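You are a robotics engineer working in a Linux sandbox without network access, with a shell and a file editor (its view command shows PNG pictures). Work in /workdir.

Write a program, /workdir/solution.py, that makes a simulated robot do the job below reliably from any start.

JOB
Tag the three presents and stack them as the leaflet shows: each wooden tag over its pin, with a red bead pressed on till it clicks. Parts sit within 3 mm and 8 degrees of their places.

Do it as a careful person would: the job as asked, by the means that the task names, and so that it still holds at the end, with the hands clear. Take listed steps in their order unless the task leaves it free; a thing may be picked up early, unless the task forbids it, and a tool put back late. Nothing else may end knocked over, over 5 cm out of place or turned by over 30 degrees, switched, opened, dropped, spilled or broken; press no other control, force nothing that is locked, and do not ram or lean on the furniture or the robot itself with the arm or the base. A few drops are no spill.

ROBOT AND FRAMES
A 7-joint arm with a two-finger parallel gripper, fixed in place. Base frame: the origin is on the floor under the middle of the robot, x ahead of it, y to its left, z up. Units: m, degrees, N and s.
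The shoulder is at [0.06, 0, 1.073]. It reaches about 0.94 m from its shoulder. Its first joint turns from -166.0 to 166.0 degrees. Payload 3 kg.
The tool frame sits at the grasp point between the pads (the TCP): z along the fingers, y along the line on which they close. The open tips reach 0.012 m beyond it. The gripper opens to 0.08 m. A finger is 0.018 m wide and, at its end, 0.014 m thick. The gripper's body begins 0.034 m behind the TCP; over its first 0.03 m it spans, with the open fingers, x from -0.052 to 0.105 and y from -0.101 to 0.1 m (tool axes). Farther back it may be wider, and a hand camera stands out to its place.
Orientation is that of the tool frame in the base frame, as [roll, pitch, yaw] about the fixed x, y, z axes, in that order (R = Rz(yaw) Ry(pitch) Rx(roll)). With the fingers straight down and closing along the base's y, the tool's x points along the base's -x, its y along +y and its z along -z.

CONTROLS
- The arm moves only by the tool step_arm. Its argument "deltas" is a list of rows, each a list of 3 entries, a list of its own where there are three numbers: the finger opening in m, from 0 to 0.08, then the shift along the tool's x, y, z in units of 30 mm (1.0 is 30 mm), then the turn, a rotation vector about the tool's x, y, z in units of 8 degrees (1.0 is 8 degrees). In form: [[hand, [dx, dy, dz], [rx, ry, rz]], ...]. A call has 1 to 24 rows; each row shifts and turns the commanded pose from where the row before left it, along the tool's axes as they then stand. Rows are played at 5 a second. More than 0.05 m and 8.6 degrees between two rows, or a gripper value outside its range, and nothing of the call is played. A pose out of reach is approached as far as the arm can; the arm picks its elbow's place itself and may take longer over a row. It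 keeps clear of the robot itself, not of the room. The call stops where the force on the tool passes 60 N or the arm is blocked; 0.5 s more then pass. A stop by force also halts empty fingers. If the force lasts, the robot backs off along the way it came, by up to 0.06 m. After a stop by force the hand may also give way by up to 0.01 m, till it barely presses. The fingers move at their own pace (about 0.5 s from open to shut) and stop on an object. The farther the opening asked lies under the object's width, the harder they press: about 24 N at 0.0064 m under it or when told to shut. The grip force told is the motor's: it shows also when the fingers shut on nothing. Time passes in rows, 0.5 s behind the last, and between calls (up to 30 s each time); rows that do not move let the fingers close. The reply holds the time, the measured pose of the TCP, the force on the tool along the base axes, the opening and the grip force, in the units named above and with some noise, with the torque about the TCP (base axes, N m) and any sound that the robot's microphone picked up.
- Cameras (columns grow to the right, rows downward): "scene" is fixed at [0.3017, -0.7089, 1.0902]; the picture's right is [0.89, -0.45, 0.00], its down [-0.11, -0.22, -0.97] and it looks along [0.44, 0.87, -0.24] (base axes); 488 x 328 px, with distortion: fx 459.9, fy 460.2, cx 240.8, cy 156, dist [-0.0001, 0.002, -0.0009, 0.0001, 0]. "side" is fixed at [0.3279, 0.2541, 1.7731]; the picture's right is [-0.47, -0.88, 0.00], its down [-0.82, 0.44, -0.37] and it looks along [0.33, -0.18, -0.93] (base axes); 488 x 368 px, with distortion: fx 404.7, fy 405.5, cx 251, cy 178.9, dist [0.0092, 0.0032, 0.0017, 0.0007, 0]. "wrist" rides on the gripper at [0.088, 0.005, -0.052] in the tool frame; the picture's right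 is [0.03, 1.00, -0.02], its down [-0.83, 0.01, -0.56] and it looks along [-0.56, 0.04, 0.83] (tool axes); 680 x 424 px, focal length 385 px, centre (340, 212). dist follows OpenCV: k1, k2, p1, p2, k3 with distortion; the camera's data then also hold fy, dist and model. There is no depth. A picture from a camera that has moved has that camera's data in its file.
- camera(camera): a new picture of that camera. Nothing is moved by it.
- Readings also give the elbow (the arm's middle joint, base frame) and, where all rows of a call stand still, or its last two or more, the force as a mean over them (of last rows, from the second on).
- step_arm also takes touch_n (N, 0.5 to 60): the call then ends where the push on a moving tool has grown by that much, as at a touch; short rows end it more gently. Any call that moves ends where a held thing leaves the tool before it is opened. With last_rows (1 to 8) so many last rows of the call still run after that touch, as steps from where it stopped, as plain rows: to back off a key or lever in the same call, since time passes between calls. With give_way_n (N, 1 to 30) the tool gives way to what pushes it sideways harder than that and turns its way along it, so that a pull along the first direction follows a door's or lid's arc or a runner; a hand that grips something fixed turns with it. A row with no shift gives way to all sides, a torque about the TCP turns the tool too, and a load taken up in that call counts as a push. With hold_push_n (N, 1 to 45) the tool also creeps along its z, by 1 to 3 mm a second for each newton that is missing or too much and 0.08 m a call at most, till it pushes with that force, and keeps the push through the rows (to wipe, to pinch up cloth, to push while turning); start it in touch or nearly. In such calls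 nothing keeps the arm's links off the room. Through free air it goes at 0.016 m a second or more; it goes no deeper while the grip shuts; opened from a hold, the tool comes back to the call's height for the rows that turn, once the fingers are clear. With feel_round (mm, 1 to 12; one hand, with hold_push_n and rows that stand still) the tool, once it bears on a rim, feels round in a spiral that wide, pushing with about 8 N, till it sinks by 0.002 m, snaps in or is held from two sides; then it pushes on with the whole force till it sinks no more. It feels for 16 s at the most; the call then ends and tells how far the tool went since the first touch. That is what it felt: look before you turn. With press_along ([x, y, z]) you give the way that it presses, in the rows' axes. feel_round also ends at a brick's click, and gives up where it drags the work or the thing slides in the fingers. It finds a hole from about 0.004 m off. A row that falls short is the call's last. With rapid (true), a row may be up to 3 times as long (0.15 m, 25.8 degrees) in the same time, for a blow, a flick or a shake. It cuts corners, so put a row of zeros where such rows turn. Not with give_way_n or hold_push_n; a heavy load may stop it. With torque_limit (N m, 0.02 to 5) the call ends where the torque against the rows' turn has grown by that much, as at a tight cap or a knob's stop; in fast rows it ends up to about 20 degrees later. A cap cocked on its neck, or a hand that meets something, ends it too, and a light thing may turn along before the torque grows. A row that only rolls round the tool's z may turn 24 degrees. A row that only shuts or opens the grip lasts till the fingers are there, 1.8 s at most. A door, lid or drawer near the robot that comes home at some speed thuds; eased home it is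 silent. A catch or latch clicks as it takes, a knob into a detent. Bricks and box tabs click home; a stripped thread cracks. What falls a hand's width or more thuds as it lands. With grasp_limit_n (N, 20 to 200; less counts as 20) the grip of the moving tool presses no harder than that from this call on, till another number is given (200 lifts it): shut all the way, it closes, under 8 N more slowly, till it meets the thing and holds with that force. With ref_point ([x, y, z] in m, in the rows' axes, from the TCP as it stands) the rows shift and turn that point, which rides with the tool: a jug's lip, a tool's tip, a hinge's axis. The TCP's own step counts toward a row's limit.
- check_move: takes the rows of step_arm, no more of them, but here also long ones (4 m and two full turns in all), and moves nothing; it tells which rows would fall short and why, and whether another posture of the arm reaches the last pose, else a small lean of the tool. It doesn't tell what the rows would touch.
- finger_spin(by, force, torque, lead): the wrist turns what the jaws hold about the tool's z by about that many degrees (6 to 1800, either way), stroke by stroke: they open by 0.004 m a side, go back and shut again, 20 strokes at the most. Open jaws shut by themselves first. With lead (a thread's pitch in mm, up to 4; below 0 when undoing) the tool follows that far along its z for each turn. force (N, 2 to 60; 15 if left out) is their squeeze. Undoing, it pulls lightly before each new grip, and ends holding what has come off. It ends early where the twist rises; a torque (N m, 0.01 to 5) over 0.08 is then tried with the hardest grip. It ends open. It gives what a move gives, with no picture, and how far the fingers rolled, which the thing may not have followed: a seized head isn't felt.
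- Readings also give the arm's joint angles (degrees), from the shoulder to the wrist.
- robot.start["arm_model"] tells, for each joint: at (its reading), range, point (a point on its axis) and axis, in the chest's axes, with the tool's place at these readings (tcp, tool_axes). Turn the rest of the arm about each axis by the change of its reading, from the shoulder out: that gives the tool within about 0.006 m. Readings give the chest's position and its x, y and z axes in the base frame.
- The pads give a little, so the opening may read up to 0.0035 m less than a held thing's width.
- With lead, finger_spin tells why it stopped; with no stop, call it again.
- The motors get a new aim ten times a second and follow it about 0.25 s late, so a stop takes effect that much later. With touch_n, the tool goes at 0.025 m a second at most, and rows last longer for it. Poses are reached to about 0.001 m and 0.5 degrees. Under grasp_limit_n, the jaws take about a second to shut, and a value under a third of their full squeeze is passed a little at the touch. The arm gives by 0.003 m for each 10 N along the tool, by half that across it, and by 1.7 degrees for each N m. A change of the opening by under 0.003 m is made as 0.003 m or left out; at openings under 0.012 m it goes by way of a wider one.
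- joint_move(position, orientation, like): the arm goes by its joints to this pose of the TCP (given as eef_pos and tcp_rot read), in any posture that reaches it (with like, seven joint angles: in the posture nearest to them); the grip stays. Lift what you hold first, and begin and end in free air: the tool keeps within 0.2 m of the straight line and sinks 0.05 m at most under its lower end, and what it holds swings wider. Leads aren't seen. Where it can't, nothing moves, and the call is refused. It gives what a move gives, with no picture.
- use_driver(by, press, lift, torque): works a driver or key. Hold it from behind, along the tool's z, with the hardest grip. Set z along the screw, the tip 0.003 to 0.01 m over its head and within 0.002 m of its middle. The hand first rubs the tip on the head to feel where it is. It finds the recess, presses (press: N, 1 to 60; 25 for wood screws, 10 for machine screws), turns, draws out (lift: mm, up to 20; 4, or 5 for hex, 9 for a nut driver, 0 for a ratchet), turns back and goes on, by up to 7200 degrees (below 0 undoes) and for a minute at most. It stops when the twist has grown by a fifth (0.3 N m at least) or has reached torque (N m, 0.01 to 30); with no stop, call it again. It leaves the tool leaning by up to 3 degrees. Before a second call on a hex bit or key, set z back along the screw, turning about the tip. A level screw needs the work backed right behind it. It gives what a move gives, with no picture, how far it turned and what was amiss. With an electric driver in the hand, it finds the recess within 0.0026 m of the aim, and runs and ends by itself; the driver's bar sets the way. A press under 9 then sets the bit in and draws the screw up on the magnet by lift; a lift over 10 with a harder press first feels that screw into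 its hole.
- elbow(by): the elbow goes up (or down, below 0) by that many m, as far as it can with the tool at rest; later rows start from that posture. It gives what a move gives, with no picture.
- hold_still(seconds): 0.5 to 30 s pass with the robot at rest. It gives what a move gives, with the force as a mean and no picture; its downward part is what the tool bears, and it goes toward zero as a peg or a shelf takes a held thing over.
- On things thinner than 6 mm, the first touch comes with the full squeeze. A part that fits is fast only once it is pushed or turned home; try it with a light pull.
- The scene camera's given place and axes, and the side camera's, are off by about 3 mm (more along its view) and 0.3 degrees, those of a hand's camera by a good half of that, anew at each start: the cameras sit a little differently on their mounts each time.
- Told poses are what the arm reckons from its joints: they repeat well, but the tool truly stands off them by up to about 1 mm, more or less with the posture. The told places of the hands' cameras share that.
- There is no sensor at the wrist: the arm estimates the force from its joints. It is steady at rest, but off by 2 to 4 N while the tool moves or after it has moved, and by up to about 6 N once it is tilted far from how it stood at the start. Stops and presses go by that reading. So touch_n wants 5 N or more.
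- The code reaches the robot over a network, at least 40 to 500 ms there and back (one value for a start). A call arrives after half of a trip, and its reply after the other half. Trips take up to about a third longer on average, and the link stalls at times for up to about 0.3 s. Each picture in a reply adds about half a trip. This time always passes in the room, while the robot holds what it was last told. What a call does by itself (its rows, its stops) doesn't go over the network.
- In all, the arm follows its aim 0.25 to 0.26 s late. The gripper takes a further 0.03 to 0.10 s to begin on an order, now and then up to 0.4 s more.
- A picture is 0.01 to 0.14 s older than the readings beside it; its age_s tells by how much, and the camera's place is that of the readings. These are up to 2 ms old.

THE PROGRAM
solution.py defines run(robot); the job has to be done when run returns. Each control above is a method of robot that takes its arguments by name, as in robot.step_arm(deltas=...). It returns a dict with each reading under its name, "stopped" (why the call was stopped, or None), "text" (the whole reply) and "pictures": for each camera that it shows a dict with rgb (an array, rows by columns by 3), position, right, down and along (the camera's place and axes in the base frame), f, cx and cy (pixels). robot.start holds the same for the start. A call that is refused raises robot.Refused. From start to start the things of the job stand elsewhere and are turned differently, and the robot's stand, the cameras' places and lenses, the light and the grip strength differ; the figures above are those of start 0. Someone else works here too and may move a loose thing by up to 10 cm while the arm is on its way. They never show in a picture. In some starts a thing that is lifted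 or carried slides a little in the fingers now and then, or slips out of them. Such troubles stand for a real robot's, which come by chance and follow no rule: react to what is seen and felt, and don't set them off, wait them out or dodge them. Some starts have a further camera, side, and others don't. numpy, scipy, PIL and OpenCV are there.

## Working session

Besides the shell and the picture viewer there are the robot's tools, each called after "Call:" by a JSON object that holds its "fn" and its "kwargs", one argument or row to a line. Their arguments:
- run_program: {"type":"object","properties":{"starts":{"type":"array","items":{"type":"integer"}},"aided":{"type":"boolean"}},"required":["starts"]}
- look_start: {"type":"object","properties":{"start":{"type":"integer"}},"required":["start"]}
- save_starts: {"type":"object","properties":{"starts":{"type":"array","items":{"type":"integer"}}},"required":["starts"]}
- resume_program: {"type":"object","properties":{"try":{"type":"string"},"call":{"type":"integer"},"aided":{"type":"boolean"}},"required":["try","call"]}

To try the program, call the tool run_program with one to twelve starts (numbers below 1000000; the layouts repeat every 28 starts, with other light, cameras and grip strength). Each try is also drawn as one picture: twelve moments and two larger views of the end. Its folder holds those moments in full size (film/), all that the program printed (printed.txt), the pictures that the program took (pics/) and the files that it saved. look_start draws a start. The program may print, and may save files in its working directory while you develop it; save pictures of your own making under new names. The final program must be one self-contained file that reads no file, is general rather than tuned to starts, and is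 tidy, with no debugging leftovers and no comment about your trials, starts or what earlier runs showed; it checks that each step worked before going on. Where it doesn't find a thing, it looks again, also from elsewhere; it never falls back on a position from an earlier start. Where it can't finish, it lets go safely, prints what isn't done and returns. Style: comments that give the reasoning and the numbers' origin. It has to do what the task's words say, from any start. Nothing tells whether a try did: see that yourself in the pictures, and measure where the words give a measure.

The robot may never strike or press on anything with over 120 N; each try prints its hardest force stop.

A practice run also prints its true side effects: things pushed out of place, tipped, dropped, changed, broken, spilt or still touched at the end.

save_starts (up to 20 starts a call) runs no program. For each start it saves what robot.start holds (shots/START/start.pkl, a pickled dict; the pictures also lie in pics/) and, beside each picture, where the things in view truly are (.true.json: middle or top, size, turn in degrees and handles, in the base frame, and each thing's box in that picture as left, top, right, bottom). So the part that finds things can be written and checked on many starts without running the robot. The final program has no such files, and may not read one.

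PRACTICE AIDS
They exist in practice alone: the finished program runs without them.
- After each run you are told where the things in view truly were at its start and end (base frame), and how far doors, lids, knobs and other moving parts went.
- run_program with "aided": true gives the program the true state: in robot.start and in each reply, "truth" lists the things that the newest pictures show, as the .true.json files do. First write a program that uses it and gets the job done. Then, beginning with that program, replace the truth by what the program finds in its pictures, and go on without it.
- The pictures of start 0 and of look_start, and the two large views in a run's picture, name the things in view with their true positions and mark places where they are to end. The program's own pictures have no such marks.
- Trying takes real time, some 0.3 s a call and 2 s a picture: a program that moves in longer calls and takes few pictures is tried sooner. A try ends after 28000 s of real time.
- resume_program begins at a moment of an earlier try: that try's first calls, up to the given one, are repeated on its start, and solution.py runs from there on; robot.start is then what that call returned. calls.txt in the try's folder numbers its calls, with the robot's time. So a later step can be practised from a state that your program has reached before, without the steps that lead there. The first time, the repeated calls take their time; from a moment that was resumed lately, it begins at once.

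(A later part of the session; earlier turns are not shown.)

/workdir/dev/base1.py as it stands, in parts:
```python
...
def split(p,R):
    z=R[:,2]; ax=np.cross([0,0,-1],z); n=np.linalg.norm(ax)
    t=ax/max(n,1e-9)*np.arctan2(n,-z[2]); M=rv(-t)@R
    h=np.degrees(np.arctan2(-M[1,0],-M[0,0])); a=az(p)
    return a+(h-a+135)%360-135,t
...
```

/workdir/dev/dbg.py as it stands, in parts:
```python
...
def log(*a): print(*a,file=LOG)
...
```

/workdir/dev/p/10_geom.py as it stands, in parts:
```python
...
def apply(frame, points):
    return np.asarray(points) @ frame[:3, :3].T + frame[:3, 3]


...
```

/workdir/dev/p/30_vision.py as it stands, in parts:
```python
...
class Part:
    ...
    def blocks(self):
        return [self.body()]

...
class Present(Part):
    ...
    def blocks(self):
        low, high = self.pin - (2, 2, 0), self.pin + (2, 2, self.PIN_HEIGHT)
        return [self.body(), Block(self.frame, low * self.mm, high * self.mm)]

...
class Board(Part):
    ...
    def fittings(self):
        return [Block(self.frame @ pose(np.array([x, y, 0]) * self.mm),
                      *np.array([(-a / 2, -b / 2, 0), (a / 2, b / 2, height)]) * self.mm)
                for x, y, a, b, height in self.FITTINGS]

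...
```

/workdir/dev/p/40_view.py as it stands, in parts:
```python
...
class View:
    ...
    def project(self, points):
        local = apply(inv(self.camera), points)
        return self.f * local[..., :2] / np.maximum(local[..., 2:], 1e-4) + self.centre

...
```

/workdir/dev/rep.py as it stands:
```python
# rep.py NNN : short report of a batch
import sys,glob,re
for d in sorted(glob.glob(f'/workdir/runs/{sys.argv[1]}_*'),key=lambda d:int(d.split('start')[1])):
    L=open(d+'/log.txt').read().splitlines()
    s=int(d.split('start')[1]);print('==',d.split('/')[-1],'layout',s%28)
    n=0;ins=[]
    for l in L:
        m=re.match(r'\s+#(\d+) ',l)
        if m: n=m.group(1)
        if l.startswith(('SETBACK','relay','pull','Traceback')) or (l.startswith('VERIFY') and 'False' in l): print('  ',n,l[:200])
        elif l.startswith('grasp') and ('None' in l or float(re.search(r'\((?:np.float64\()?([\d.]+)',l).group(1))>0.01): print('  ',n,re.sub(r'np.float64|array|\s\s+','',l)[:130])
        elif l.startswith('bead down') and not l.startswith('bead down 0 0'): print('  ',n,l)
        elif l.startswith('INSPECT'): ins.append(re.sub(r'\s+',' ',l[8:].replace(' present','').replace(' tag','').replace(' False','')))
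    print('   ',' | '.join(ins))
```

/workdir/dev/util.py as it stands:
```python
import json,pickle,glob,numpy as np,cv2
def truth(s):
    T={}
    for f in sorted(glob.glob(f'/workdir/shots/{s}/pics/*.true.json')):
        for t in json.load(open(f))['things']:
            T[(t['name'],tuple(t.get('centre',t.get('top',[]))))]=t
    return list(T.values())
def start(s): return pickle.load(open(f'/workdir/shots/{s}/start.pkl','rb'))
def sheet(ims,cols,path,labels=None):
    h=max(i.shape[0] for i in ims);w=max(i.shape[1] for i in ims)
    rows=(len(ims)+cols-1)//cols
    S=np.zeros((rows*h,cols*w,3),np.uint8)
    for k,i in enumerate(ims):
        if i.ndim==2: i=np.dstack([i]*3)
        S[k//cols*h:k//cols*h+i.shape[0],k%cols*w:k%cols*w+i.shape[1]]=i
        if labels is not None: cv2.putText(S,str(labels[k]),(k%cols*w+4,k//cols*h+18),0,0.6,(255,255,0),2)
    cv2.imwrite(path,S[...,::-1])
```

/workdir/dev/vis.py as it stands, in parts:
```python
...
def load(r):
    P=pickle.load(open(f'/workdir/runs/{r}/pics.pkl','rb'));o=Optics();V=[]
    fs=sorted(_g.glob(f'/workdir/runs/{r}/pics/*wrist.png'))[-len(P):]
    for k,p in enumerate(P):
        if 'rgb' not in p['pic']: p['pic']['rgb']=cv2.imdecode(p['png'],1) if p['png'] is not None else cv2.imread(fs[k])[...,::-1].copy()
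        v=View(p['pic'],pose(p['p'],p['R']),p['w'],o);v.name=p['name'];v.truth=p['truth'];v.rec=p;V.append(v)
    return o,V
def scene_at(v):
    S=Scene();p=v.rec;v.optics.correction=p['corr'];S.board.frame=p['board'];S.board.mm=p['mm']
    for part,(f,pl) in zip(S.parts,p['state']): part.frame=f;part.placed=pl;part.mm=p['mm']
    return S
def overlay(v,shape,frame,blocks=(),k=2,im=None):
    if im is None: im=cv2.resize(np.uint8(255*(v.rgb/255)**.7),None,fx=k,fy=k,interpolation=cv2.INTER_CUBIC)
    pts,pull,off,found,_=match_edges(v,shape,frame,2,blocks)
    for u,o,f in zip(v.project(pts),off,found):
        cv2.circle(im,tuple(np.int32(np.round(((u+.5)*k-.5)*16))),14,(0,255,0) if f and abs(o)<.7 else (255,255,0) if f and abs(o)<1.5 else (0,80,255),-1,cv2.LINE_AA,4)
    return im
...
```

Call:
{"fn": "run_program", "kwargs": {
  "starts": [1,2,3,4,5,6,8,15,17,20,21,25],
  "aided": true
}}

```text
start 1: the program ran to its end; ended at 512 s after 336 calls; force stops 0; side effects: none; picture: runs/015_start1/film.png
truly, at the start (base frame, m): big brown present middle [0.407, 0.495, 0.778], turned 134.0 degrees; slim green present middle [0.242, 0.649, 0.778], turned 31.0 degrees; starry present middle [0.296, 0.786, 0.776], turned -156.0 degrees; reindeer tag middle [0.75, 0.228, 0.76], turned 127.0 degrees; nutcracker tag middle [0.699, 0.296, 0.76], turned 118.0 degrees; candy cane tag middle [0.646, 0.347, 0.76], turned 122.0 degrees; red bead middle [0.624, 0.191, 0.758], turned -137.0 degrees; red bead middle [0.552, 0.191, 0.758], turned -34.0 degrees; red bead middle [0.509, 0.235, 0.758], turned -128.0 degrees; spray bottle middle [0.831, -0.023, 0.876], turned 66.0 degrees
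truly, at the end (base frame, m): big brown present middle [0.412, 0.491, 0.778], turned 133.0 degrees; slim green present middle [0.41, 0.492, 0.822], turned 133.0 degrees; starry present middle [0.352, 0.553, 0.822], turned 134.0 degrees; reindeer tag middle [0.461, 0.434, 0.795], turned 133.0 degrees; nutcracker tag middle [0.408, 0.489, 0.839], turned 133.0 degrees; candy cane tag middle [0.35, 0.551, 0.839], turned 134.0 degrees; red bead middle [0.327, 0.528, 0.849], turned -118.0 degrees; red bead middle [0.379, 0.462, 0.849], turned -135.0 degrees; red bead middle [0.451, 0.424, 0.805], turned 161.0 degrees; tagging board middle [0.496, 0.437, 0.75], turned -50.0 degrees; tagging leaflet middle [0.694, 0.691, 0.874], turned -40.0 degrees
Trying again: the starry present doesn't sit right on the brown present.
Trying again: the reindeer tag isn't seen in the fingers.
Done: the presents are stacked and tagged, and all three beads have clicked.
t 511.6 calls 336 pics 75 cpu 51

start 2: the program ran to its end; ended at 570 s after 280 calls; force stops 0; side effects: wood tag cane is still touched; picture: runs/015_start2/film.png
truly, at the start (base frame, m): big brown present middle [0.31, 0.388, 0.784], turned -174.0 degrees; slim green present middle [0.135, 0.502, 0.784], turned 170.0 degrees; starry present middle [0.007, 0.635, 0.784], turned 8.0 degrees; reindeer tag middle [0.639, 0.439, 0.766], turned -28.0 degrees; nutcracker tag middle [0.555, 0.45, 0.766], turned -174.0 degrees; candy cane tag middle [0.485, 0.47, 0.766], turned 179.0 degrees; red bead middle [0.467, 0.306, 0.764], turned -117.0 degrees; red bead middle [0.673, 0.367, 0.756], turned 151.0 degrees; red bead middle [0.57, 0.309, 0.764], turned 43.0 degrees; tagging board middle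 [0.316, 0.454, 0.756], turned -14.0 degrees; succulent middle [0.801, 0.236, 0.801], turned 136.0 degrees
truly, at the end (base frame, m): big brown present middle [0.321, 0.407, 0.784], turned -172.0 degrees; slim green present middle [0.319, 0.406, 0.825], turned -172.0 degrees; starry present middle [0.233, 0.396, 0.825], turned -175.0 degrees; reindeer tag middle [0.393, 0.413, 0.8], turned -173.0 degrees; nutcracker tag middle [0.32, 0.402, 0.842], turned -172.0 degrees; candy cane tag middle [0.193, 0.373, 0.952], turned 165.0 degrees; red bead middle [0.465, 0.307, 0.764], turned -117.0 degrees; red bead middle [0.673, 0.367, 0.756], turned 151.0 degrees; red bead middle [0.568, 0.31, 0.764], turned 43.0 degrees; tagging board middle [0.314, 0.454, 0.756], turned -14.0 degrees; tagging leaflet middle [0.386, 0.743, 0.881], turned -4.0 degrees
Trying again: the candy cane tag doesn't sit right on the starry present.
Trying again: the candy cane tag is nowhere to be seen.
Trying again: the candy cane tag is nowhere to be seen.
Trying again: the candy cane tag is nowhere to be seen.
Trying again: the candy cane tag can't be gripped where it lies.
Giving up: the candy cane tag can't be gripped where it lies.
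Not done: the candy cane tag on the starry present.
Not done: the red bead on the brown present.
Not done: the red bead on the green present.
Not done: the red bead on the starry present.
t 569.5 calls 280 pics 98 cpu 132

start 3: the program ran to its end; ended at 316 s after 170 calls; force stops 0; side effects: none; picture: runs/015_start3/film.png
truly, at the start (base frame, m): big brown present middle [0.665, 0.41, 0.774], turned -67.0 degrees; slim green present middle [0.532, 0.588, 0.774], turned 132.0 degrees; starry present middle [0.403, 0.7, 0.771], turned -81.0 degrees; reindeer tag middle [0.849, 0.156, 0.756], turned 127.0 degrees; nutcracker tag middle [0.797, 0.212, 0.756], turned -24.0 degrees; candy cane tag middle [0.762, 0.271, 0.756], turned -66.0 degrees; red bead middle [0.634, 0.145, 0.755], turned 141.0 degrees; red bead middle [0.768, 0.121, 0.755], turned -157.0 degrees; red bead middle [0.731, 0.199, 0.755], turned 18.0 degrees; tagging board middle [0.627, 0.384, 0.747], turned -58.0 degrees
truly, at the end (base frame, m): big brown present middle [0.665, 0.41, 0.774], turned -67.0 degrees; slim green present middle [0.666, 0.407, 0.816], turned -67.0 degrees; starry present middle [0.697, 0.332, 0.816], turned -67.0 degrees; reindeer tag middle [0.641, 0.478, 0.791], turned -67.0 degrees; nutcracker tag middle [0.67, 0.409, 0.833], turned -67.0 degrees; candy cane tag middle [0.762, 0.271, 0.756], turned -66.0 degrees; red bead middle [0.634, 0.145, 0.755], turned 141.0 degrees; red bead middle [0.768, 0.121, 0.755], turned -157.0 degrees; red bead middle [0.731, 0.199, 0.755], turned 18.0 degrees; tagging board middle [0.627, 0.384, 0.747], turned -58.0 degrees; brass candle cup middle [0.977, 0.035, 0.763], turned -59.0 degrees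; tagging leaflet middle [0.821, 0.657, 0.871], turned -56.0 degrees; beeswax candle middle [1.103, 0.178, 0.793], turned -59.0 degrees; brass candle cup middle [1.04, 0.072, 0.763], turned -59.0 degrees; beeswax candle middle [1.131, 0.131, 0.793], turned -59.0 degrees
Trying again: the reindeer tag can't be put in place as it is held.
Trying again: the candy cane tag can't be gripped where it lies.
Trying again: the candy cane tag can't be gripped where it lies.
Trying again: the candy cane tag can't be gripped where it lies.
Trying again: the candy cane tag can't be gripped where it lies.
Trying again: the candy cane tag can't be gripped where it lies.
Giving up: the candy cane tag can't be gripped where it lies.
Not done: the candy cane tag on the starry present.
Not done: the red bead on the brown present.
Not done: the red bead on the green present.
Not done: the red bead on the starry present.
t 316.0 calls 170 pics 43 cpu 29

start 4: the program ran to its end; ended at 291 s after 171 calls; force stops 0; side effects: none; picture: runs/015_start4/film.png
truly, at the start (base frame, m): big brown present middle [0.473, 0.604, 0.78], turned 165.0 degrees; slim green present middle [0.309, 0.665, 0.78], turned 163.0 degrees; starry present middle [0.207, 0.83, 0.78], turned 75.0 degrees; reindeer tag middle [0.738, 0.442, 0.762], turned -47.0 degrees; nutcracker tag middle [0.672, 0.486, 0.762], turned -19.0 degrees; candy cane tag middle [0.616, 0.518, 0.762], turned 142.0 degrees; red bead middle [0.677, 0.314, 0.761], turned -110.0 degrees; red bead middle [0.551, 0.365, 0.761], turned 20.0 degrees; red bead middle [0.578, 0.378, 0.761], turned 58.0 degrees; tagging board middle [0.447, 0.555, 0.753], turned -32.0 degrees
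truly, at the end (base frame, m): big brown present middle [0.465, 0.61, 0.78], turned 165.0 degrees; slim green present middle [0.462, 0.61, 0.822], turned 165.0 degrees; starry present middle [0.385, 0.631, 0.822], turned 165.0 degrees; reindeer tag middle [0.533, 0.588, 0.797], turned 165.0 degrees; nutcracker tag middle [0.461, 0.607, 0.838], turned 165.0 degrees; candy cane tag middle [0.608, 0.525, 0.762], turned 142.0 degrees; red bead middle [0.669, 0.321, 0.761], turned -110.0 degrees; red bead middle [0.542, 0.372, 0.761], turned 20.0 degrees; red bead middle [0.57, 0.385, 0.761], turned 59.0 degrees; tagging board middle [0.438, 0.562, 0.753], turned -32.0 degrees; tagging leaflet middle [0.633, 0.803, 0.878], turned -41.0 degrees; brass candle cup middle [0.917, 0.408, 0.77], turned -33.0 degrees; brass candle cup middle [0.958, 0.47, 0.77], turned -33.0 degrees; beeswax candle middle [0.967, 0.595, 0.8], turned -33.0 degrees
Trying again: the starry present can't be put in place as it is held.
Trying again: the nutcracker tag isn't seen in the fingers.
Trying again: the candy cane tag can't be gripped where it lies.
Trying again: the candy cane tag can't be gripped where it lies.
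Trying again: the candy cane tag can't be gripped where it lies.
Trying again: the candy cane tag can't be gripped where it lies.
Trying again: the candy cane tag can't be gripped where it lies.
Giving up: the candy cane tag can't be gripped where it lies.
Not done: the candy cane tag on the starry present.
Not done: the red bead on the brown present.
Not done: the red bead on the green present.
Not done: the red bead on the starry present.
t 291.1 calls 171 pics 43 cpu 29

start 5: the program ran to its end; ended at 506 s after 357 calls; force stops 0; side effects: none; picture: runs/015_start5/film.png
truly, at the start (base frame, m): big brown present middle [0.447, 0.506, 0.78], turned 20.0 degrees; slim green present middle [0.243, 0.844, 0.771], turned -37.0 degrees; starry present middle [0.381, 0.704, 0.78], turned 180.0 degrees; reindeer tag middle [0.752, 0.305, 0.762], turned -58.0 degrees; nutcracker tag middle [0.7, 0.361, 0.762], turned 137.0 degrees; candy cane tag middle [0.653, 0.412, 0.762], turned -74.0 degrees; red bead middle [0.684, 0.258, 0.761], turned 12.0 degrees; red bead middle [0.554, 0.292, 0.761], turned 90.0 degrees; red bead middle [0.711, 0.223, 0.761], turned -76.0 degrees; succulent middle [0.759, 0.025, 0.797], turned -51.0 degrees
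truly, at the end (base frame, m): big brown present middle [0.448, 0.504, 0.78], turned 20.0 degrees; slim green present middle [0.45, 0.505, 0.821], turned 20.0 degrees; starry present middle [0.525, 0.533, 0.821], turned 21.0 degrees; reindeer tag middle [0.38, 0.484, 0.796], turned 21.0 degrees; nutcracker tag middle [0.448, 0.509, 0.838], turned 20.0 degrees; candy cane tag middle [0.524, 0.536, 0.838], turned 21.0 degrees; red bead middle [0.436, 0.544, 0.847], turned 42.0 degrees; red bead middle [0.374, 0.495, 0.806], turned 82.0 degrees; red bead middle [0.513, 0.565, 0.847], turned 42.0 degrees; tagging board middle [0.497, 0.493, 0.753], turned -47.0 degrees; tagging leaflet middle [0.739, 0.696, 0.877], turned -36.0 degrees
Trying again: the reindeer tag can't be put in place as it is held.
Trying again: the reindeer tag slipped out of the fingers.
Trying again: the reindeer tag isn't seen in the fingers.
Trying again: the candy cane tag doesn't sit right on the starry present.
Done: the presents are stacked and tagged, and all three beads have clicked.
t 505.6 calls 357 pics 80 cpu 37

start 6: the program ran to its end; ended at 247 s after 168 calls; force stops 0; side effects: none; picture: runs/015_start6/film.png
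truly, at the start (base frame, m): big brown present middle [0.557, 0.556, 0.782], turned -60.0 degrees; slim green present middle [0.465, 0.452, 0.782], turned -128.0 degrees; starry present middle [0.304, 0.732, 0.782], turned 38.0 degrees; reindeer tag middle [0.793, 0.29, 0.764], turned 130.0 degrees; nutcracker tag middle [0.737, 0.354, 0.764], turned 135.0 degrees; candy cane tag middle [0.692, 0.406, 0.764], turned 107.0 degrees; red bead middle [0.584, 0.274, 0.762], turned 6.0 degrees; red bead middle [0.589, 0.305, 0.762], turned 109.0 degrees; red bead middle [0.691, 0.23, 0.762], turned -1.0 degrees; tagging board middle [0.545, 0.507, 0.754], turned -52.0 degrees
truly, at the end (base frame, m): big brown present middle [0.557, 0.556, 0.782], turned -60.0 degrees; slim green present middle [0.559, 0.553, 0.825], turned -60.0 degrees; starry present middle [0.6, 0.482, 0.825], turned -60.0 degrees; reindeer tag middle [0.524, 0.622, 0.799], turned -60.0 degrees; nutcracker tag middle [0.562, 0.555, 0.842], turned -60.0 degrees; candy cane tag middle [0.692, 0.406, 0.764], turned 107.0 degrees; red bead middle [0.585, 0.274, 0.762], turned 6.0 degrees; red bead middle [0.59, 0.305, 0.762], turned 109.0 degrees; red bead middle [0.691, 0.229, 0.762], turned -1.0 degrees; tagging board middle [0.545, 0.506, 0.754], turned -52.0 degrees; tagging leaflet middle [0.769, 0.691, 0.879], turned -51.0 degrees; spray bottle middle [0.866, 0.045, 0.881], turned 125.0 degrees; brass candle cup middle [0.977, 0.188, 0.77], turned -50.0 degrees; brass candle cup middle [1.033, 0.234, 0.77], turned -50.0 degrees; beeswax candle middle [1.077, 0.346, 0.799], turned -50.0 degrees
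Trying again: the reindeer tag can't be put in place as it is held.
Trying again: the candy cane tag can't be gripped where it lies.
Trying again: the candy cane tag can't be gripped where it lies.
Trying again: the candy cane tag can't be gripped where it lies.
Trying again: the candy cane tag can't be gripped where it lies.
Trying again: the candy cane tag can't be gripped where it lies.
Giving up: the candy cane tag can't be gripped where it lies.
Not done: the candy cane tag on the starry present.
Not done: the red bead on the brown present.
Not done: the red bead on the green present.
Not done: the red bead on the starry present.
t 246.9 calls 168 pics 42 cpu 27

start 8: the program ran to its end; ended at 263 s after 176 calls; force stops 0; side effects: none; picture: runs/015_start8/film.png
truly, at the start (base frame, m): big brown present middle [0.43, 0.481, 0.784], turned -35.0 degrees; slim green present middle [0.349, 0.348, 0.784], turned -111.0 degrees; starry present middle [0.167, 0.723, 0.784], turned 77.0 degrees; reindeer tag middle [0.693, 0.298, 0.766], turned 157.0 degrees; nutcracker tag middle [0.625, 0.354, 0.766], turned 127.0 degrees; candy cane tag middle [0.567, 0.387, 0.766], turned -11.0 degrees; red bead middle [0.65, 0.217, 0.765], turned -24.0 degrees; red bead middle [0.542, 0.339, 0.765], turned 12.0 degrees; red bead middle [0.577, 0.171, 0.765], turned -156.0 degrees
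truly, at the end (base frame, m): big brown present middle [0.43, 0.481, 0.784], turned -35.0 degrees; slim green present middle [0.432, 0.48, 0.827], turned -35.0 degrees; starry present middle [0.499, 0.432, 0.827], turned -36.0 degrees; reindeer tag middle [0.373, 0.527, 0.801], turned -36.0 degrees; nutcracker tag middle [0.434, 0.483, 0.844], turned -35.0 degrees; candy cane tag middle [0.567, 0.387, 0.766], turned -11.0 degrees; red bead middle [0.65, 0.217, 0.765], turned -24.0 degrees; red bead middle [0.542, 0.339, 0.765], turned 12.0 degrees; red bead middle [0.577, 0.171, 0.765], turned -156.0 degrees; tagging board middle [0.402, 0.447, 0.757], turned -37.0 degrees; tagging leaflet middle [0.522, 0.74, 0.881], turned -24.0 degrees; brass candle cup middle [0.89, 0.244, 0.773], turned -37.0 degrees; brass candle cup middle [0.934, 0.303, 0.773], turned -37.0 degrees; beeswax candle middle [0.952, 0.424, 0.802], turned -37.0 degrees
Trying again: the starry present slipped out of the fingers.
Trying again: the reindeer tag can't be put in place as it is held.
Trying again: the candy cane tag can't be gripped where it lies.
Trying again: the candy cane tag can't be gripped where it lies.
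Trying again: the candy cane tag can't be gripped where it lies.
Trying again: the candy cane tag can't be gripped where it lies.
Trying again: the candy cane tag can't be gripped where it lies.
Giving up: the candy cane tag can't be gripped where it lies.
Not done: the candy cane tag on the starry present.
Not done: the red bead on the brown present.
Not done: the red bead on the green present.
Not done: the red bead on the starry present.
t 263.4 calls 176 pics 47 cpu 32

start 15: the program ran to its end; ended at 340 s after 221 calls; force stops 0; side effects: none; picture: runs/015_start15/film.png
truly, at the start (base frame, m): big brown present middle [0.516, 0.485, 0.777], turned -98.0 degrees; slim green present middle [0.492, 0.759, 0.777], turned -151.0 degrees; starry present middle [0.285, 0.746, 0.777], turned 45.0 degrees; reindeer tag middle [0.819, 0.273, 0.758], turned -56.0 degrees; nutcracker tag middle [0.758, 0.341, 0.758], turned -65.0 degrees; candy cane tag middle [0.72, 0.398, 0.758], turned -52.0 degrees; red bead middle [0.749, 0.194, 0.757], turned -46.0 degrees; red bead middle [0.659, 0.322, 0.757], turned 168.0 degrees; red bead middle [0.581, 0.328, 0.757], turned -144.0 degrees
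truly, at the end (base frame, m): big brown present middle [0.517, 0.486, 0.777], turned -98.0 degrees; slim green present middle [0.516, 0.482, 0.822], turned -98.0 degrees; starry present middle [0.504, 0.398, 0.822], turned -98.0 degrees; reindeer tag middle [0.531, 0.561, 0.795], turned -98.0 degrees; nutcracker tag middle [0.521, 0.481, 0.839], turned -98.0 degrees; candy cane tag middle [0.508, 0.398, 0.839], turned -100.0 degrees; red bead middle [0.749, 0.194, 0.757], turned -46.0 degrees; red bead middle [0.555, 0.531, 0.804], turned -141.0 degrees; red bead middle [0.582, 0.328, 0.757], turned -144.0 degrees; tagging board middle [0.562, 0.501, 0.748], turned -52.0 degrees; tagging leaflet middle [0.751, 0.746, 0.872], turned -50.0 degrees
Trying again: the reindeer tag isn't seen in the fingers.
Trying again: the red bead doesn't sit right on the brown present.
Trying again: the red bead isn't where it was.
Trying again: the red bead isn't where it was.
Trying again: the red bead isn't where it was.
Trying again: the red bead isn't where it was.
Giving up: the red bead isn't where it was.
Not done: the red bead on the brown present.
Not done: the red bead on the green present.
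Not done: the red bead on the starry present.
t 339.9 calls 221 pics 61 cpu 29

start 17: the program ran to its end; ended at 332 s after 213 calls; force stops 0; side effects: none; picture: runs/015_start17/film.png
truly, at the start (base frame, m): big brown present middle [0.625, 0.547, 0.769], turned -139.0 degrees; slim green present middle [0.505, 0.747, 0.769], turned -136.0 degrees; starry present middle [0.381, 0.73, 0.769], turned -102.0 degrees; reindeer tag middle [0.827, 0.308, 0.751], turned -48.0 degrees; nutcracker tag middle [0.779, 0.365, 0.751], turned -25.0 degrees; candy cane tag middle [0.733, 0.42, 0.751], turned 132.0 degrees; red bead middle [0.725, 0.216, 0.749], turned -57.0 degrees; red bead middle [0.804, 0.253, 0.749], turned 50.0 degrees; red bead middle [0.703, 0.174, 0.749], turned 20.0 degrees
truly, at the end (base frame, m): big brown present middle [0.539, 0.518, 0.769], turned -134.0 degrees; slim green present middle [0.538, 0.516, 0.811], turned -134.0 degrees; starry present middle [0.481, 0.458, 0.811], turned -134.0 degrees; reindeer tag middle [0.592, 0.567, 0.785], turned -134.0 degrees; nutcracker tag middle [0.54, 0.514, 0.828], turned -134.0 degrees; candy cane tag middle [0.484, 0.455, 0.828], turned -134.0 degrees; red bead middle [0.63, 0.544, 0.792], turned 25.0 degrees; red bead middle [0.803, 0.253, 0.749], turned 50.0 degrees; red bead middle [0.702, 0.173, 0.749], turned 20.0 degrees; tagging board middle [0.585, 0.515, 0.741], turned -51.0 degrees; tagging leaflet middle [0.809, 0.708, 0.866], turned -47.0 degrees
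Trying again: the red bead doesn't sit right on the brown present.
Trying again: the red bead can't be gripped where it lies.
Trying again: the red bead can't be gripped where it lies.
Trying again: the red bead can't be gripped where it lies.
Trying again: the red bead can't be gripped where it lies.
Giving up: the red bead can't be gripped where it lies.
Not done: the red bead on the brown present.
Not done: the red bead on the green present.
Not done: the red bead on the starry present.
t 332.0 calls 213 pics 57 cpu 30

start 20: the program ran to its end; ended at 312 s after 177 calls; force stops 0; side effects: none; picture: runs/015_start20/film.png
truly, at the start (base frame, m): big brown present middle [0.643, 0.505, 0.779], turned -83.0 degrees; slim green present middle [0.437, 0.816, 0.776], turned -135.0 degrees; starry present middle [0.396, 0.682, 0.779], turned 91.0 degrees; reindeer tag middle [0.823, 0.229, 0.761], turned -44.0 degrees; nutcracker tag middle [0.774, 0.298, 0.761], turned -39.0 degrees; candy cane tag middle [0.731, 0.348, 0.761], turned -48.0 degrees; red bead middle [0.734, 0.121, 0.759], turned -41.0 degrees; red bead middle [0.74, 0.151, 0.759], turned -12.0 degrees; red bead middle [0.672, 0.208, 0.759], turned -19.0 degrees
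truly, at the end (base frame, m): big brown present middle [0.616, 0.47, 0.779], turned -77.0 degrees; slim green present middle [0.617, 0.466, 0.821], turned -77.0 degrees; starry present middle [0.636, 0.388, 0.821], turned -77.0 degrees; reindeer tag middle [0.603, 0.541, 0.795], turned -77.0 degrees; nutcracker tag middle [0.62, 0.467, 0.838], turned -77.0 degrees; candy cane tag middle [0.731, 0.347, 0.761], turned -48.0 degrees; red bead middle [0.733, 0.121, 0.759], turned -41.0 degrees; red bead middle [0.74, 0.15, 0.759], turned -12.0 degrees; red bead middle [0.672, 0.207, 0.759], turned -19.0 degrees; tagging board middle [0.59, 0.451, 0.751], turned -54.0 degrees; tagging leaflet middle [0.887, 0.567, 0.876], turned -59.0 degrees; brass candle cup middle [0.993, 0.116, 0.766], turned -55.0 degrees; pen pot middle [0.911, 0.011, 0.792], turned 9.0 degrees; brass candle cup middle [1.051, 0.155, 0.766], turned -55.0 degrees; beeswax candle middle [1.103, 0.259, 0.794], turned -55.0 degrees
Trying again: the nutcracker tag isn't seen in the fingers.
Trying again: the candy cane tag can't be gripped where it lies.
Trying again: the candy cane tag can't be gripped where it lies.
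Trying again: the candy cane tag can't be gripped where it lies.
Trying again: the candy cane tag can't be gripped where it lies.
Trying again: the candy cane tag can't be gripped where it lies.
Giving up: the candy cane tag can't be gripped where it lies.
Not done: the candy cane tag on the starry present.
Not done: the red bead on the brown present.
Not done: the red bead on the green present.
Not done: the red bead on the starry present.
t 312.1 calls 177 pics 44 cpu 29

start 21: the program ran to its end; ended at 506 s after 331 calls; force stops 0; side effects: none; picture: runs/015_start21/film.png
truly, at the start (base frame, m): big brown present middle [0.452, 0.558, 0.777], turned 171.0 degrees; slim green present middle [0.211, 0.641, 0.777], turned 130.0 degrees; starry present middle [0.202, 0.843, 0.774], turned 73.0 degrees; reindeer tag middle [0.748, 0.424, 0.759], turned 137.0 degrees; nutcracker tag middle [0.683, 0.462, 0.759], turned 135.0 degrees; candy cane tag middle [0.633, 0.505, 0.759], turned 133.0 degrees; red bead middle [0.636, 0.354, 0.758], turned 95.0 degrees; red bead middle [0.728, 0.275, 0.75], turned 120.0 degrees; red bead middle [0.676, 0.264, 0.758], turned 43.0 degrees
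truly, at the end (base frame, m): big brown present middle [0.425, 0.61, 0.777], turned 169.0 degrees; slim green present middle [0.422, 0.609, 0.819], turned 169.0 degrees; starry present middle [0.344, 0.625, 0.819], turned 169.0 degrees; reindeer tag middle [0.494, 0.592, 0.794], turned 169.0 degrees; nutcracker tag middle [0.422, 0.606, 0.835], turned 168.0 degrees; candy cane tag middle [0.343, 0.621, 0.835], turned 170.0 degrees; red bead middle [0.493, 0.58, 0.803], turned 109.0 degrees; red bead middle [0.338, 0.591, 0.845], turned -78.0 degrees; red bead middle [0.414, 0.57, 0.845], turned -125.0 degrees; tagging board middle [0.467, 0.559, 0.75], turned -37.0 degrees; tagging leaflet middle [0.595, 0.847, 0.875], turned -39.0 degrees
Trying again: the reindeer tag isn't seen in the fingers.
Trying again: the reindeer tag isn't seen in the fingers.
Trying again: the nutcracker tag isn't seen in the fingers.
Done: the presents are stacked and tagged, and all three beads have clicked.
t 506.3 calls 331 pics 82 cpu 43

start 25: the program ran to its end; ended at 423 s after 293 calls; force stops 0; side effects: none; picture: runs/015_start25/film.png
truly, at the start (base frame, m): big brown present middle [0.801, 0.129, 0.781], turned 8.0 degrees; slim green present middle [0.701, 0.428, 0.781], turned -67.0 degrees; starry present middle [0.801, 0.492, 0.779], turned -155.0 degrees; reindeer tag middle [0.832, -0.206, 0.762], turned 115.0 degrees; nutcracker tag middle [0.821, -0.124, 0.762], turned 91.0 degrees; candy cane tag middle [0.819, -0.048, 0.762], turned 103.0 degrees; red bead middle [0.722, -0.268, 0.752], turned -127.0 degrees; red bead middle [0.669, -0.099, 0.761], turned 68.0 degrees; red bead middle [0.677, -0.039, 0.761], turned -164.0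 degrees
truly, at the end (base frame, m): big brown present middle [0.736, 0.13, 0.781], turned 9.0 degrees; slim green present middle [0.739, 0.13, 0.824], turned 9.0 degrees; starry present middle [0.822, 0.142, 0.824], turned 9.0 degrees; reindeer tag middle [0.663, 0.123, 0.798], turned 8.0 degrees; nutcracker tag middle [0.738, 0.134, 0.841], turned 9.0 degrees; candy cane tag middle [0.822, 0.145, 0.841], turned 8.0 degrees; red bead middle [0.817, 0.177, 0.851], turned -78.0 degrees; red bead middle [0.66, 0.136, 0.808], turned 81.0 degrees; red bead middle [0.732, 0.172, 0.851], turned 177.0 degrees; tagging board middle [0.746, 0.112, 0.753], turned -87.0 degrees; tagging leaflet middle [1.054, 0.158, 0.877], turned -92.0 degrees
Trying again: the reindeer tag isn't seen in the fingers.
Trying again: the red bead isn't where it was.
Done: the presents are stacked and tagged, and all three beads have clicked.
t 422.5 calls 293 pics 67 cpu 32
```

```bash
cd /workdir/dev && python3 rep.py 015 | uniq -f1 | cut -c1-200
```

```text
== 015_start1 layout 1
   61 grasp starry present ((1.6666666666666667), 'sides', ([ 0.,0., -5.65]), ([-20.,-0.,0.]), (40.89008200008715))
   77 VERIFY starry present False [2.9  0.   0.84]
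   77 SETBACK the starry present doesn't sit right on the brown present
   101 grasp reindeer tag (4.0, 'flat', ([ -2.51, -34.79,9.6 ]), ([ 0., -0.,0.]), (18.448654391630924))
   109 SETBACK the reindeer tag isn't seen in the fingers
   117 grasp reindeer tag (4.0, 'flat', ([ -2.51, -34.79,9.6 ]), ([ 0., -0.,0.]), (6.90645715544602))
   146 grasp nutcracker tag (4.0, 'flat', ([0., -38.65,9.6 ]), ([ 0., -0.,0.]), (4.1378366284170625))
   183 grasp candy cane tag (4.0, 'flat', ([ -2.42, -33.34,9.6 ]), ([ 0., -0.,0.]), (1.6015018351995423))
   236 bead down 1.4 0 [-0.62  0.01  8.87]
   242 bead down 1.4 180 [ 0.23 -0.21  1.77]
    green [1.28 0. 0.03] | starry [1.12 0. 0.76] | reindeer [0.17 0. 0.33] | nutcracker [0.25 0. 0.11] | candy cane [0.6 0. 0.17] | red bead [0.66 0. 0.06] | red bead [ 0.53 0. 30.34] | red bead [ 0.9
== 015_start2 layout 2
   28 pull [12.5  21.65  0.  ] 0.002
   89 grasp reindeer tag (4.0, 'flat', ([ -2.41, -33.37,9.73]), ([ 0., -0.,0.]), (205.3027429366458))
   111 grasp nutcracker tag ((1.6666666666666667), 'sides', ([0., -37.08,8.48]), ([-20.,-0.,0.]), (54.272127253369064))
   153 VERIFY candy cane tag False [5.45 3.46 3.14]
   153 SETBACK the candy cane tag doesn't sit right on the starry present
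   184 SETBACK the candy cane tag is nowhere to be seen
   267 grasp candy cane tag None
   267 SETBACK the candy cane tag can't be gripped where it lies
   277 grasp candy cane tag None
   277 SETBACK the candy cane tag can't be gripped where it lies
    
== 015_start3 layout 3
   67 grasp reindeer tag ((5.583333333333333), 'flat', ([ -2.44, -33.74,11.07]), ([-9.99,3.02,0.]), (25.53335192019577))
   96 SETBACK the reindeer tag can't be put in place as it is held
   105 grasp reindeer tag (4.0, 'flat', ([ -2.44, -33.74,9.69]), ([ 0., -0.,0.]), (160.063754597365))
   131 grasp nutcracker tag (2.5, 'sides', ([0., -37.49,8.99]), ([30.,0., -0.]), (-129.6926413707995))
   152 grasp candy cane tag None
   152 SETBACK the candy cane tag can't be gripped where it lies
   155 grasp candy cane tag None
   155 SETBACK the candy cane tag can't be gripped where it lies
   158 grasp candy cane tag None
   158 SETBACK the candy cane tag can't be gripped where it lies
   161 grasp candy cane tag None
   161 SETBACK the candy cane tag can't be gripped where it lies
   164 grasp candy cane tag None
   164 SETBACK the candy cane tag can't be gripped where it lies
   167 grasp candy cane tag None
   167 SETBACK the candy cane tag can't be gripped where it lies
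    
== 015_start4 layout 4
   44 grasp starry present (5.933333333333334, 'sides', ([0., -40.,-6.62]), ([9.8 , -14.07,0.]), (-93.0711379384708))
   52 SETBACK the starry present can't be put in place as it is held
   80 grasp reindeer tag (4.0, 'flat', ([ -2.41, -33.32,9.73]), ([ 0., -0.,0.]), (190.38902965377156))
   108 grasp nutcracker tag (4.416666666666667, 'flat', ([0., -37.02,10.47]), ([ 5.,0., -0.]), (212.0936920486157))
   116 SETBACK the nutcracker tag isn't seen in the fingers
   124 grasp nutcracker tag (4.0, 'flat', ([0., -37.02,9.73]), ([ 0., -0.,0.]), (207.50312909666104))
   153 grasp candy cane tag None
   153 SETBACK the candy cane tag can't be gripped where it lies
   156 grasp candy cane tag None
   156 SETBACK the candy cane tag can't be gripped where it lies
   159 grasp candy cane tag None
   159 SETBACK the candy cane tag can't be gripped where it lies
   162 grasp candy cane tag None
   162 SETBACK the candy cane tag can't be gripped where it lies
   165 grasp candy cane tag None
   165 SETBACK the candy cane tag can't be gripped where it lies
   168 grasp candy cane tag None
   168 SETBACK the candy cane tag can't be gripped where it lies
    
== 015_start5 layout 5
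   22 grasp green present ((2.5), 'sides', ([ 0.,0., -5.11]), ([30., -0.,0.]), (-25.188076759535264))
   62 grasp reindeer tag (1.6666666666666667, 'sides', ([ -2.41, -33.4 ,8.48]), ([20.,0., -0.]), (188.34548564684854))
   79 SETBACK the reindeer tag can't be put in place as it is held
   88 grasp reindeer tag (5.666666666666667, 'flat', ([ -2.41, -33.4 ,12.08]), ([20.,0., -0.]), (-109.62443403014947))
   110 SETBACK the reindeer tag slipped out of the fingers
   118 grasp reindeer tag (4.0, 'flat', ([ -2.41, -33.4 ,9.72]), ([ 0., -0.,0.]), (-70.29994876496488))
   140 SETBACK the reindeer tag isn't seen in the fingers
   149 grasp reindeer tag (4.0, 'flat', ([ -2.41, -33.4 ,9.72]), ([ 0., -0.,0.]), (224.5171512789081))
   205 grasp candy cane tag ((1.25), 'sides', ([ -2.32, -32.01,8.04]), ([-15.,-0.,0.]), (160.78245261616115))
   228 VERIFY candy cane tag False [0.79 0.   4.64]
   228 SETBACK the candy cane tag doesn't sit right on the starry present
   231 grasp candy cane tag (4.0, 'flat', ([ -2.32, -32.01,9.72]), ([ 0., -0.,0.]), (-114.27699723994192))
    green [0.73 0. 0.03] | starry [1.33 0. 0.62] | reindeer [0.56 0. 0.84] | nutcracker [0.59 0. 0.28] | candy cane [0.67 0. 0.14] | red bead [ 0.63 0. 179.91] | red bead [ 0.71 0. 120.07] | red bead 
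== 015_start6 layout 6
   72 grasp reindeer tag ((2.3333333333333335), 'sides', ([ -2.49, -34.44,7.42]), ([-9.96, -6.03,0.]), (19.002102090915997))
   79 SETBACK the reindeer tag can't be put in place as it is held
   88 grasp reindeer tag (4.0, 'flat', ([ -2.49, -34.44,9.63]), ([ 0., -0.,0.]), (-18.97831769978967))
   150 grasp candy cane tag None
   150 SETBACK the candy cane tag can't be gripped where it lies
   153 grasp candy cane tag None
   153 SETBACK the candy cane tag can't be gripped where it lies
   156 grasp candy cane tag None
   156 SETBACK the candy cane tag can't be gripped where it lies
   159 grasp candy cane tag None
   159 SETBACK the candy cane tag can't be gripped where it lies
   162 grasp candy cane tag None
   162 SETBACK the candy cane tag can't be gripped where it lies
   165 grasp candy cane tag None
   165 SETBACK the candy cane tag can't be gripped where it lies
    
== 015_start8 layout 8
   57 SETBACK the starry present slipped out of the fingers
   86 grasp reindeer tag (1.6666666666666667, 'sides', ([ -2.46, -34.05,8.42]), ([20.,0., -0.]), (41.006897025719695))
   94 SETBACK the reindeer tag can't be put in place as it is held
   103 grasp reindeer tag (4.0, 'flat', ([ -2.46, -34.05,9.67]), ([ 0., -0.,0.]), (48.03457513379402))
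   132 grasp nutcracker tag (2.3333333333333335, 'sides', ([0., -37.84,7.45]), ([ 9.96,6.03, -0.]), (5.784539790479272))
   158 grasp candy cane tag None
   158 SETBACK the candy cane tag can't be gripped where it lies
   161 grasp candy cane tag None
   161 SETBACK the candy cane tag can't be gripped where it lies
   164 grasp candy cane tag None
   164 SETBACK the candy cane tag can't be gripped where it lies
   167 grasp candy cane tag None
   167 SETBACK the candy cane tag can't be gripped where it lies
   170 grasp candy cane tag None
   170 SETBACK the candy cane tag can't be gripped where it lies
   173 grasp candy cane tag None
   173 SETBACK the candy cane tag can't be gripped where it lies
    
== 015_start15 layout 15
   22 grasp green present (6.766666666666667, 'sides', ([ 0., 40., -5.65]), ([-19.59,14.28,0.]), (-121.03199869588184))
   63 grasp reindeer tag (4.0, 'flat', ([ -2.58, -35.78,9.52]), ([ 0., -0.,0.]), (194.32155748941574))
   71 SETBACK the reindeer tag isn't seen in the fingers
   80 grasp reindeer tag (4.0, 'flat', ([ -2.58, -35.78,9.52]), ([ 0., -0.,0.]), (150.87836075129746))
   109 grasp nutcracker tag (1.5, 'sides', ([0., -39.75,5.92]), ([ 0., -6.,0.]), (179.45538927805558))
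   174 VERIFY red bead False [ 0.5   2.36 30.08]
   174 SETBACK the red bead doesn't sit right on the brown present
   184 SETBACK the red bead isn't where it was
    
== 015_start17 layout 17
   20 pull [-91.76 -24.59   0.  ] 0.073
   33 grasp green present None
   33 relay green present 10.083 pin [ 0.   41.26 16.18] [-6.47 24.15  0.  ] 2.103
   67 grasp starry present (0.8333333333333334, 'sides', ([ 0.,0., -6.62]), ([10.,0., -0.]), (102.08151998726373))
   87 grasp reindeer tag (4.833333333333333, 'flat', ([ -2.44, -33.76,11.07]), ([10.,0., -0.]), (200.1579199468332))
   126 grasp nutcracker tag (1.25, 'sides', ([0., -37.51,8.01]), ([15.,0., -0.]), (217.81119093968437))
   149 grasp candy cane tag ((0.4166666666666667), 'sides', ([ -2.34, -32.35,6.83]), ([-5., -0.,0.]), (9.978088707659083))
   191 VERIFY red bead False [0.26 1.28 0.27]
   191 SETBACK the red bead doesn't sit right on the brown present
   198 grasp red bead None
   198 SETBACK the red bead can't be gripped where it lies
   201 grasp red bead None
   201 SETBACK the red bead can't be gripped where it lies
   204 grasp red bead None
   204 SETBACK the red bead can't be gripped where it lies
   207 grasp red bead None
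   207 SETBACK the red bead can't be gripped where it lies
   210 grasp red bead None
   210 SETBACK the red bead can't be gripped where it lies
    
== 015_start20 layout 20
   19 pull [-35.36 -35.36   0.  ] 0.037
   32 grasp green present None
   32 relay green present 10.917 pin [ 0.   41.47 16.49] [-9.06 33.81  0.  ] 178.911
   90 grasp reindeer tag (2.3333333333333335, 'sides', ([ -2.45, -33.93,7.46]), ([ 9.96, -6.03,0.]), (209.82690707416413))
   116 grasp nutcracker tag (4.0, 'flat', ([0., -37.7 ,9.68]), ([ 0., -0.,0.]), (208.60838020903986))
   125 SETBACK the nutcracker tag isn't seen in the fingers
   133 grasp nutcracker tag (4.0, 'flat', ([0., -37.7 ,9.68]), ([ 0., -0.,0.]), (156.22898027556766))
   159 grasp candy cane tag None
   159 SETBACK the candy cane tag can't be gripped where it lies
   162 grasp candy cane tag None
   162 SETBACK the candy cane tag can't be gripped where it lies
   165 grasp candy cane tag None
   165 SETBACK the candy cane tag can't be gripped where it lies
   168 grasp candy cane tag None
   168 SETBACK the candy cane tag can't be gripped where it lies
   171 grasp candy cane tag None
   171 SETBACK the candy cane tag can't be gripped where it lies
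   174 grasp candy cane tag None
   174 SETBACK the candy cane tag can't be gripped where it lies
    
== 015_start21 layout 21
   71 grasp starry present None
   71 relay starry present 10.917 pin [ 0.   34.17 16.49] [ 17.5  -30.31   0.  ] 21.098
   106 grasp reindeer tag ((5.666666666666667), 'flat', ([ -2.4 , -33.24,12.09]), ([-20.,-0.,0.]), (15.438251856355066))
   114 SETBACK the reindeer tag isn't seen in the fingers
   122 grasp reindeer tag (4.0, 'flat', ([ -2.4 , -33.24,9.74]), ([ 0., -0.,0.]), (3.798403404596286))
   130 SETBACK the reindeer tag isn't seen in the fingers
   138 grasp reindeer tag (4.0, 'flat', ([ -2.4 , -33.24,9.74]), ([ 0., -0.,0.]), (2.556212738608508))
   179 SETBACK the nutcracker tag isn't seen in the fingers
   188 grasp nutcracker tag (4.0, 'flat', ([0., -36.94,9.74]), ([ 0., -0.,0.]), (29.861835795242058))
    green [0.73 0. 0.16] | starry [1.49 0. 0.29] | reindeer [0.29 0. 0.17] | nutcracker [0.15 0. 0.16] | candy cane [0.46 0. 1.62] | red bead [ 0.59 0. 59.82] | red bead [ 0.5 0. 119.98] | red bead [ 
== 015_start25 layout 25
   20 pull [-65.   0.   0.] 0.05
   55 grasp starry present None
   55 relay starry present 10.917 pin [ 0.   35.48 16.49] [-9.06 33.81  0.  ] 9.783
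   88 grasp reindeer tag ((4.833333333333333), 'flat', ([ -2.49, -34.52,11.01]), ([-10.,-0.,0.]), (38.73480903290451))
   96 SETBACK the reindeer tag isn't seen in the fingers
   105 grasp reindeer tag (4.0, 'flat', ([ -2.49, -34.52,9.63]), ([ 0., -0.,0.]), (26.352958258620532))
   217 SETBACK the red bead isn't where it was
   225 grasp red bead ((1.25), 'sides', ([0., 0., 9.02]), ([-15.,0.,0.]), (85.3829188486817))
   256 grasp red bead (2.5, 'sides', ([0., 0., 9.99]), ([30., -0.,0.]), (102.52152079931852))
    green [1.15 0. 0.21] | starry [1.1 0. 0.04] | reindeer [0.57 0. 0.11] | nutcracker [0.7 0. 0.07] | candy cane [0.84 0. 0.16] | red bead [ 0.66 0. 102.01] | red bead [ 0.89 0. 149.55] | red bead [ 
```

```bash
cd /workdir/dev && cat > lg.sh <<'EOF'
#!/bin/sh
# lg.sh run from to : log lines between calls
awk -v a=$2 -v b=$3 '/^   #/{n=substr($1,2)+0} n>=a&&n<=b' /workdir/runs/$1/log.txt | sed -e 's/np.float64//g' -e 's/the force on the tool changed by as much as was asked.*/TOUCH/' -e 's/step_ //' -e 's/  */ /g' | cut -c1-${4:-170}
EOF
chmod +x lg.sh; ./lg.sh 015_start1 100 125; cat > sv.py <<'EOF'
# sv.py run k1 k2 ... (or run:k) : pictures with the state known at the NEXT picture (suffix b: state before; r: raw; f: fittings only)
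from vis import *
import sys
ims=[];ks=sys.argv[2:];z=2 if len(ks)==1 else 1;R={}
for a in ks:
    run=sys.argv[1]
    if ':' in a: s,a=a.split(':');run=run.split('_')[0]+'_start'+s
    if run not in R: R[run]=load(run)
    o,V=R[run]
    k=int(a.rstrip('brf'));v=V[k];S=scene_at(V[min(k+(a[-1]!='b'),len(V)-1)]);im=None
    for p in S.parts:
        if p.frame is not None and a[-1] not in 'rf': im=overlay(v,p,p.frame,S.blocks([p]),z,im)
    if im is None: im=cv2.resize(np.uint8(255*(v.rgb/255)**.7),None,fx=z,fy=z)
    if a[-1]=='f':
        for b in S.board.fittings():
            c=v.project(apply(b.frame,np.array([(-1,-1,1),(1,-1,1),(1,1,1),(-1,1,1)])*b.half))
            cv2.polylines(im,[np.int32(((c+.5)*z-.5)*16)],True,(0,255,255),1,cv2.LINE_AA,4)
    ims.append(im)
sheet(ims,min(2,len(ims)),'../v/a.png',ks)
EOF
for s in 3 4 6 8 20; do grep -B12 -m1 "candy cane tag None" ../runs/015_start$s/log.txt | grep pic | tail -1; done
```

```text
 #100 192.3 n=19 [735.3 231.5 883.1] F [0.2, 0.8, 1.6] w 79.9 q [19, 41, 0, 86, 0, 53, -18] 
 #101 pic 32
reindeer tag fit 1.0 488.0 [739.8 219.3 761.7] yaw 127.0 tilt 0.2 True [[128, 111, 100], [43, 47, 49]]
reindeer tag rest [739.8 219.3 761.7] yaw 127.0 tilt 0.0
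grasp reindeer tag (4.0, 'flat', array([ -2.51, -34.79, 9.6 ]), array([ 0., -0., 0.]), (18.448654391630924))
 #102 195.0 n=6 [769.1 238.4 801.4] F [0.1, -0.2, 0.5] w 48.0 q [18, 56, 0, 73, 0, 51, -19] 
 #103 pic 33
reindeer tag fit 1.0 488.0 [739.7 219.4 761.7] yaw 127.0 tilt 0.2 True [[118, 100, 88], [34, 38, 42]]
reindeer tag rest [739.7 219.4 761.8] yaw 127.0 tilt 0.0
 #104 196.4 n=2 [769.2 238.5 801.8] F [1.5, -0.2, 0.2] w 48.0 q [18, 56, 0, 73, 0, 51, -18] 
 #105 199.1 n=10 {'touch_n': 6} [769.1 238.3 765.9] F [0.7, -0.6, 3.2] w 48.0 q [20, 60, -2, 71, 2, 49, -19] 
 #106 200.0 n=1 [768.9 238.2 765.7] F [0.6, -0.7, 3.3] w 48.0 q [20, 60, -2, 71, 2, 49, -19] 
 #107 201.3 n=2 [769. 238.2 766.4] F [0.53, -0.25, 1.24] w 27.1 q [20, 60, -2, 71, 2, 49, -19] 
 #108 202.4 n=2 [769. 238.2 786.5] F [-0.2, -0.4, 0.6] w 27.1 q [20, 57, -2, 72, 2, 50, -19] 
 #109 pic 34
 TRUTH big brown present (0.412, 0.491, 0.778) 133.0 0
 TRUTH slim green present (0.41, 0.493, 0.822) 133.0 0
 TRUTH starry present (0.352, 0.554, 0.822) 134.0 0
 TRUTH reindeer tag (0.75, 0.225, 0.78) 133.0 1
 TRUTH nutcracker tag (0.704, 0.291, 0.76) 118.0 0
 TRUTH candy cane tag (0.651, 0.342, 0.76) 121.0 0
 TRUTH red bead (0.628, 0.186, 0.758) -137.0 0
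 TRUTH red bead (0.556, 0.186, 0.758) -34.0 0
 TRUTH red bead (0.514, 0.23, 0.758) -128.0 0
reindeer tag fit 0.401 438.0 [739.5 219.8 776.7] yaw 127.9 tilt 1.1 False [[45, 50, 53], [62, 60, 58]]
reindeer tag fit 0.401 438.0 [739.5 219.8 776.7] yaw 127.9 tilt 1.1 False [[45, 50, 53], [62, 60, 58]]
reindeer tag fit 0.7 461.0 [742.9 218.1 779.1] yaw 131.7 tilt 2.6 True [[85, 77, 67], [37, 42, 46]]
SETBACK the reindeer tag isn't seen in the fingers
 #110 204.3 n=2 [768.6 238.2 806.8] F [0.2, -0.2, -1.2] w 27.1 q [20, 55, -2, 73, 1, 52, -19] 
 #111 207.2 n=10 [610.6 411.7 775.7] F [0.9, -0.2, 2.2] w 27.1 q [36, 48, 0, 92, 0, 40, 0] 
 #112 208.7 n=4 {'touch_n': 6} [611. 411.7 763.1] F [-0.2, -1.9, 3.9] w 27.1 q [36, 49, 0, 92, 0, 39, 0] 
 #113 210.0 n=2 [610.3 411.7 763.1] F [1.3, 0.05, 4.09] w 36.0 q [36, 49, 0, 92, 0, 39, 0] 
 #114 211.3 n=3 [610.1 411. 791.9] F [1.4, 0.9, 0.2] w 36.2 q [36, 46, 0, 93, 0, 41, 0] 
 #115 212.3 n=1 [610.4 410.7 818.5] F [0.4, 0.0, 0.3] w 36.2 q [36, 43, 1, 94, 0, 43, 0] 
 #116 214.4 n=6 [576.3 404.1 873.7] F [1.58, 0.16, 0.69] w 79.7 q [37, 32, 1, 103, -1, 45, 1] 
 #117 pic 35
 TRUTH slim green present (0.41, 0.492, 0.822) 133.0 0
 TRUTH reindeer tag (0.592, 0.399, 0.752) 134.0 0
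reindeer tag fit 0.562 488.0 [584.4 392.3 745.4] yaw 130.7 tilt 5.8 False [[64, 69, 70], [51, 56, 61]]
reindeer tag fit 0.562 488.0 [584.4 392.3 745.4] yaw 130.7 tilt 5.8 False [[64, 69, 70], [51, 56, 61]]
reindeer tag fit 0.994 488.0 [582.9 388.9 754.1] yaw 133.7 tilt 0.0 True [[110, 95, 85], [37, 43, 50]]
reindeer tag rest [582.9 388.9 754.1] yaw 133.7 tilt 0.0
grasp reindeer tag (4.0, 'flat', array([ -2.51, -34.79, 9.6 ]), array([ 0., -0., 0.]), (6.90645715544602))
 #118 217.1 n=4 [610.8 411.2 820. ] F [-0.4, -0.9, 2.4] w 48.5 q [35, 43, 2, 94, -2, 44, -6] 
 #119 219.1 n=2 {'touch_n': 10} [610. 410.7 793.2] F [-0.9, -0.1, 0.8] w 48.5 q [35, 46, 2, 93, -2, 41, -6] 
 #120 pic 36
reindeer tag fit 1.0 488.0 [583.1 388.9 753.9] yaw 133.7 tilt 0.1 True [[110, 93, 82], [33, 38, 44]]
reindeer tag rest [583.1 388.9 753.9] yaw 133.7 tilt 0.0
 #121 220.5 n=2 [609.5 411.8 793.5] F [0.7, -0.8, 1.5] w 48.5 q [35, 46, 2, 93, -2, 41, -5] 
 #122 223.2 n=9 {'touch_n': 6} [610.3 411.7 763.4] F [-0.8, -0.1, 2.0] w 48.5 q [35, 49, 2, 92, -2, 39, -5] stopped in row 9: TOUCH
 #123 224.1 n=1 [610.3 411.7 763.4] F [-0.8, -0.3, 2.0] w 48.5 q [35, 49, 2, 92, -3, 39, -5] 
 #124 225.3 n=2 [610.2 411.8 763.4] F [-0.81, -0.13, 1.9] w 26.9 q [35, 49, 2, 92, -3, 39, -5] 
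 #125 226.4 n=2 [609.6 411.6 782.9] F [0.1, -0.7, -2.0] w 26.9 q [35, 47, 2, 93, -2, 40, -5] 
   #152 pic 37
   #153 pic 37
   #150 pic 36
   #158 pic 41
   #159 pic 38
```

```bash
cd /workdir/dev && python3 sv.py 015_start1 32f 34 3:37f 4:37f 6:36f 8:41f; grep -n TRUTH ../runs/015_start1/log.txt | grep brown
```

```text
3:      TRUTH big brown present (0.407, 0.495, 0.778) 134.0 0
248:      TRUTH big brown present (0.412, 0.491, 0.778) 133.0 0
```

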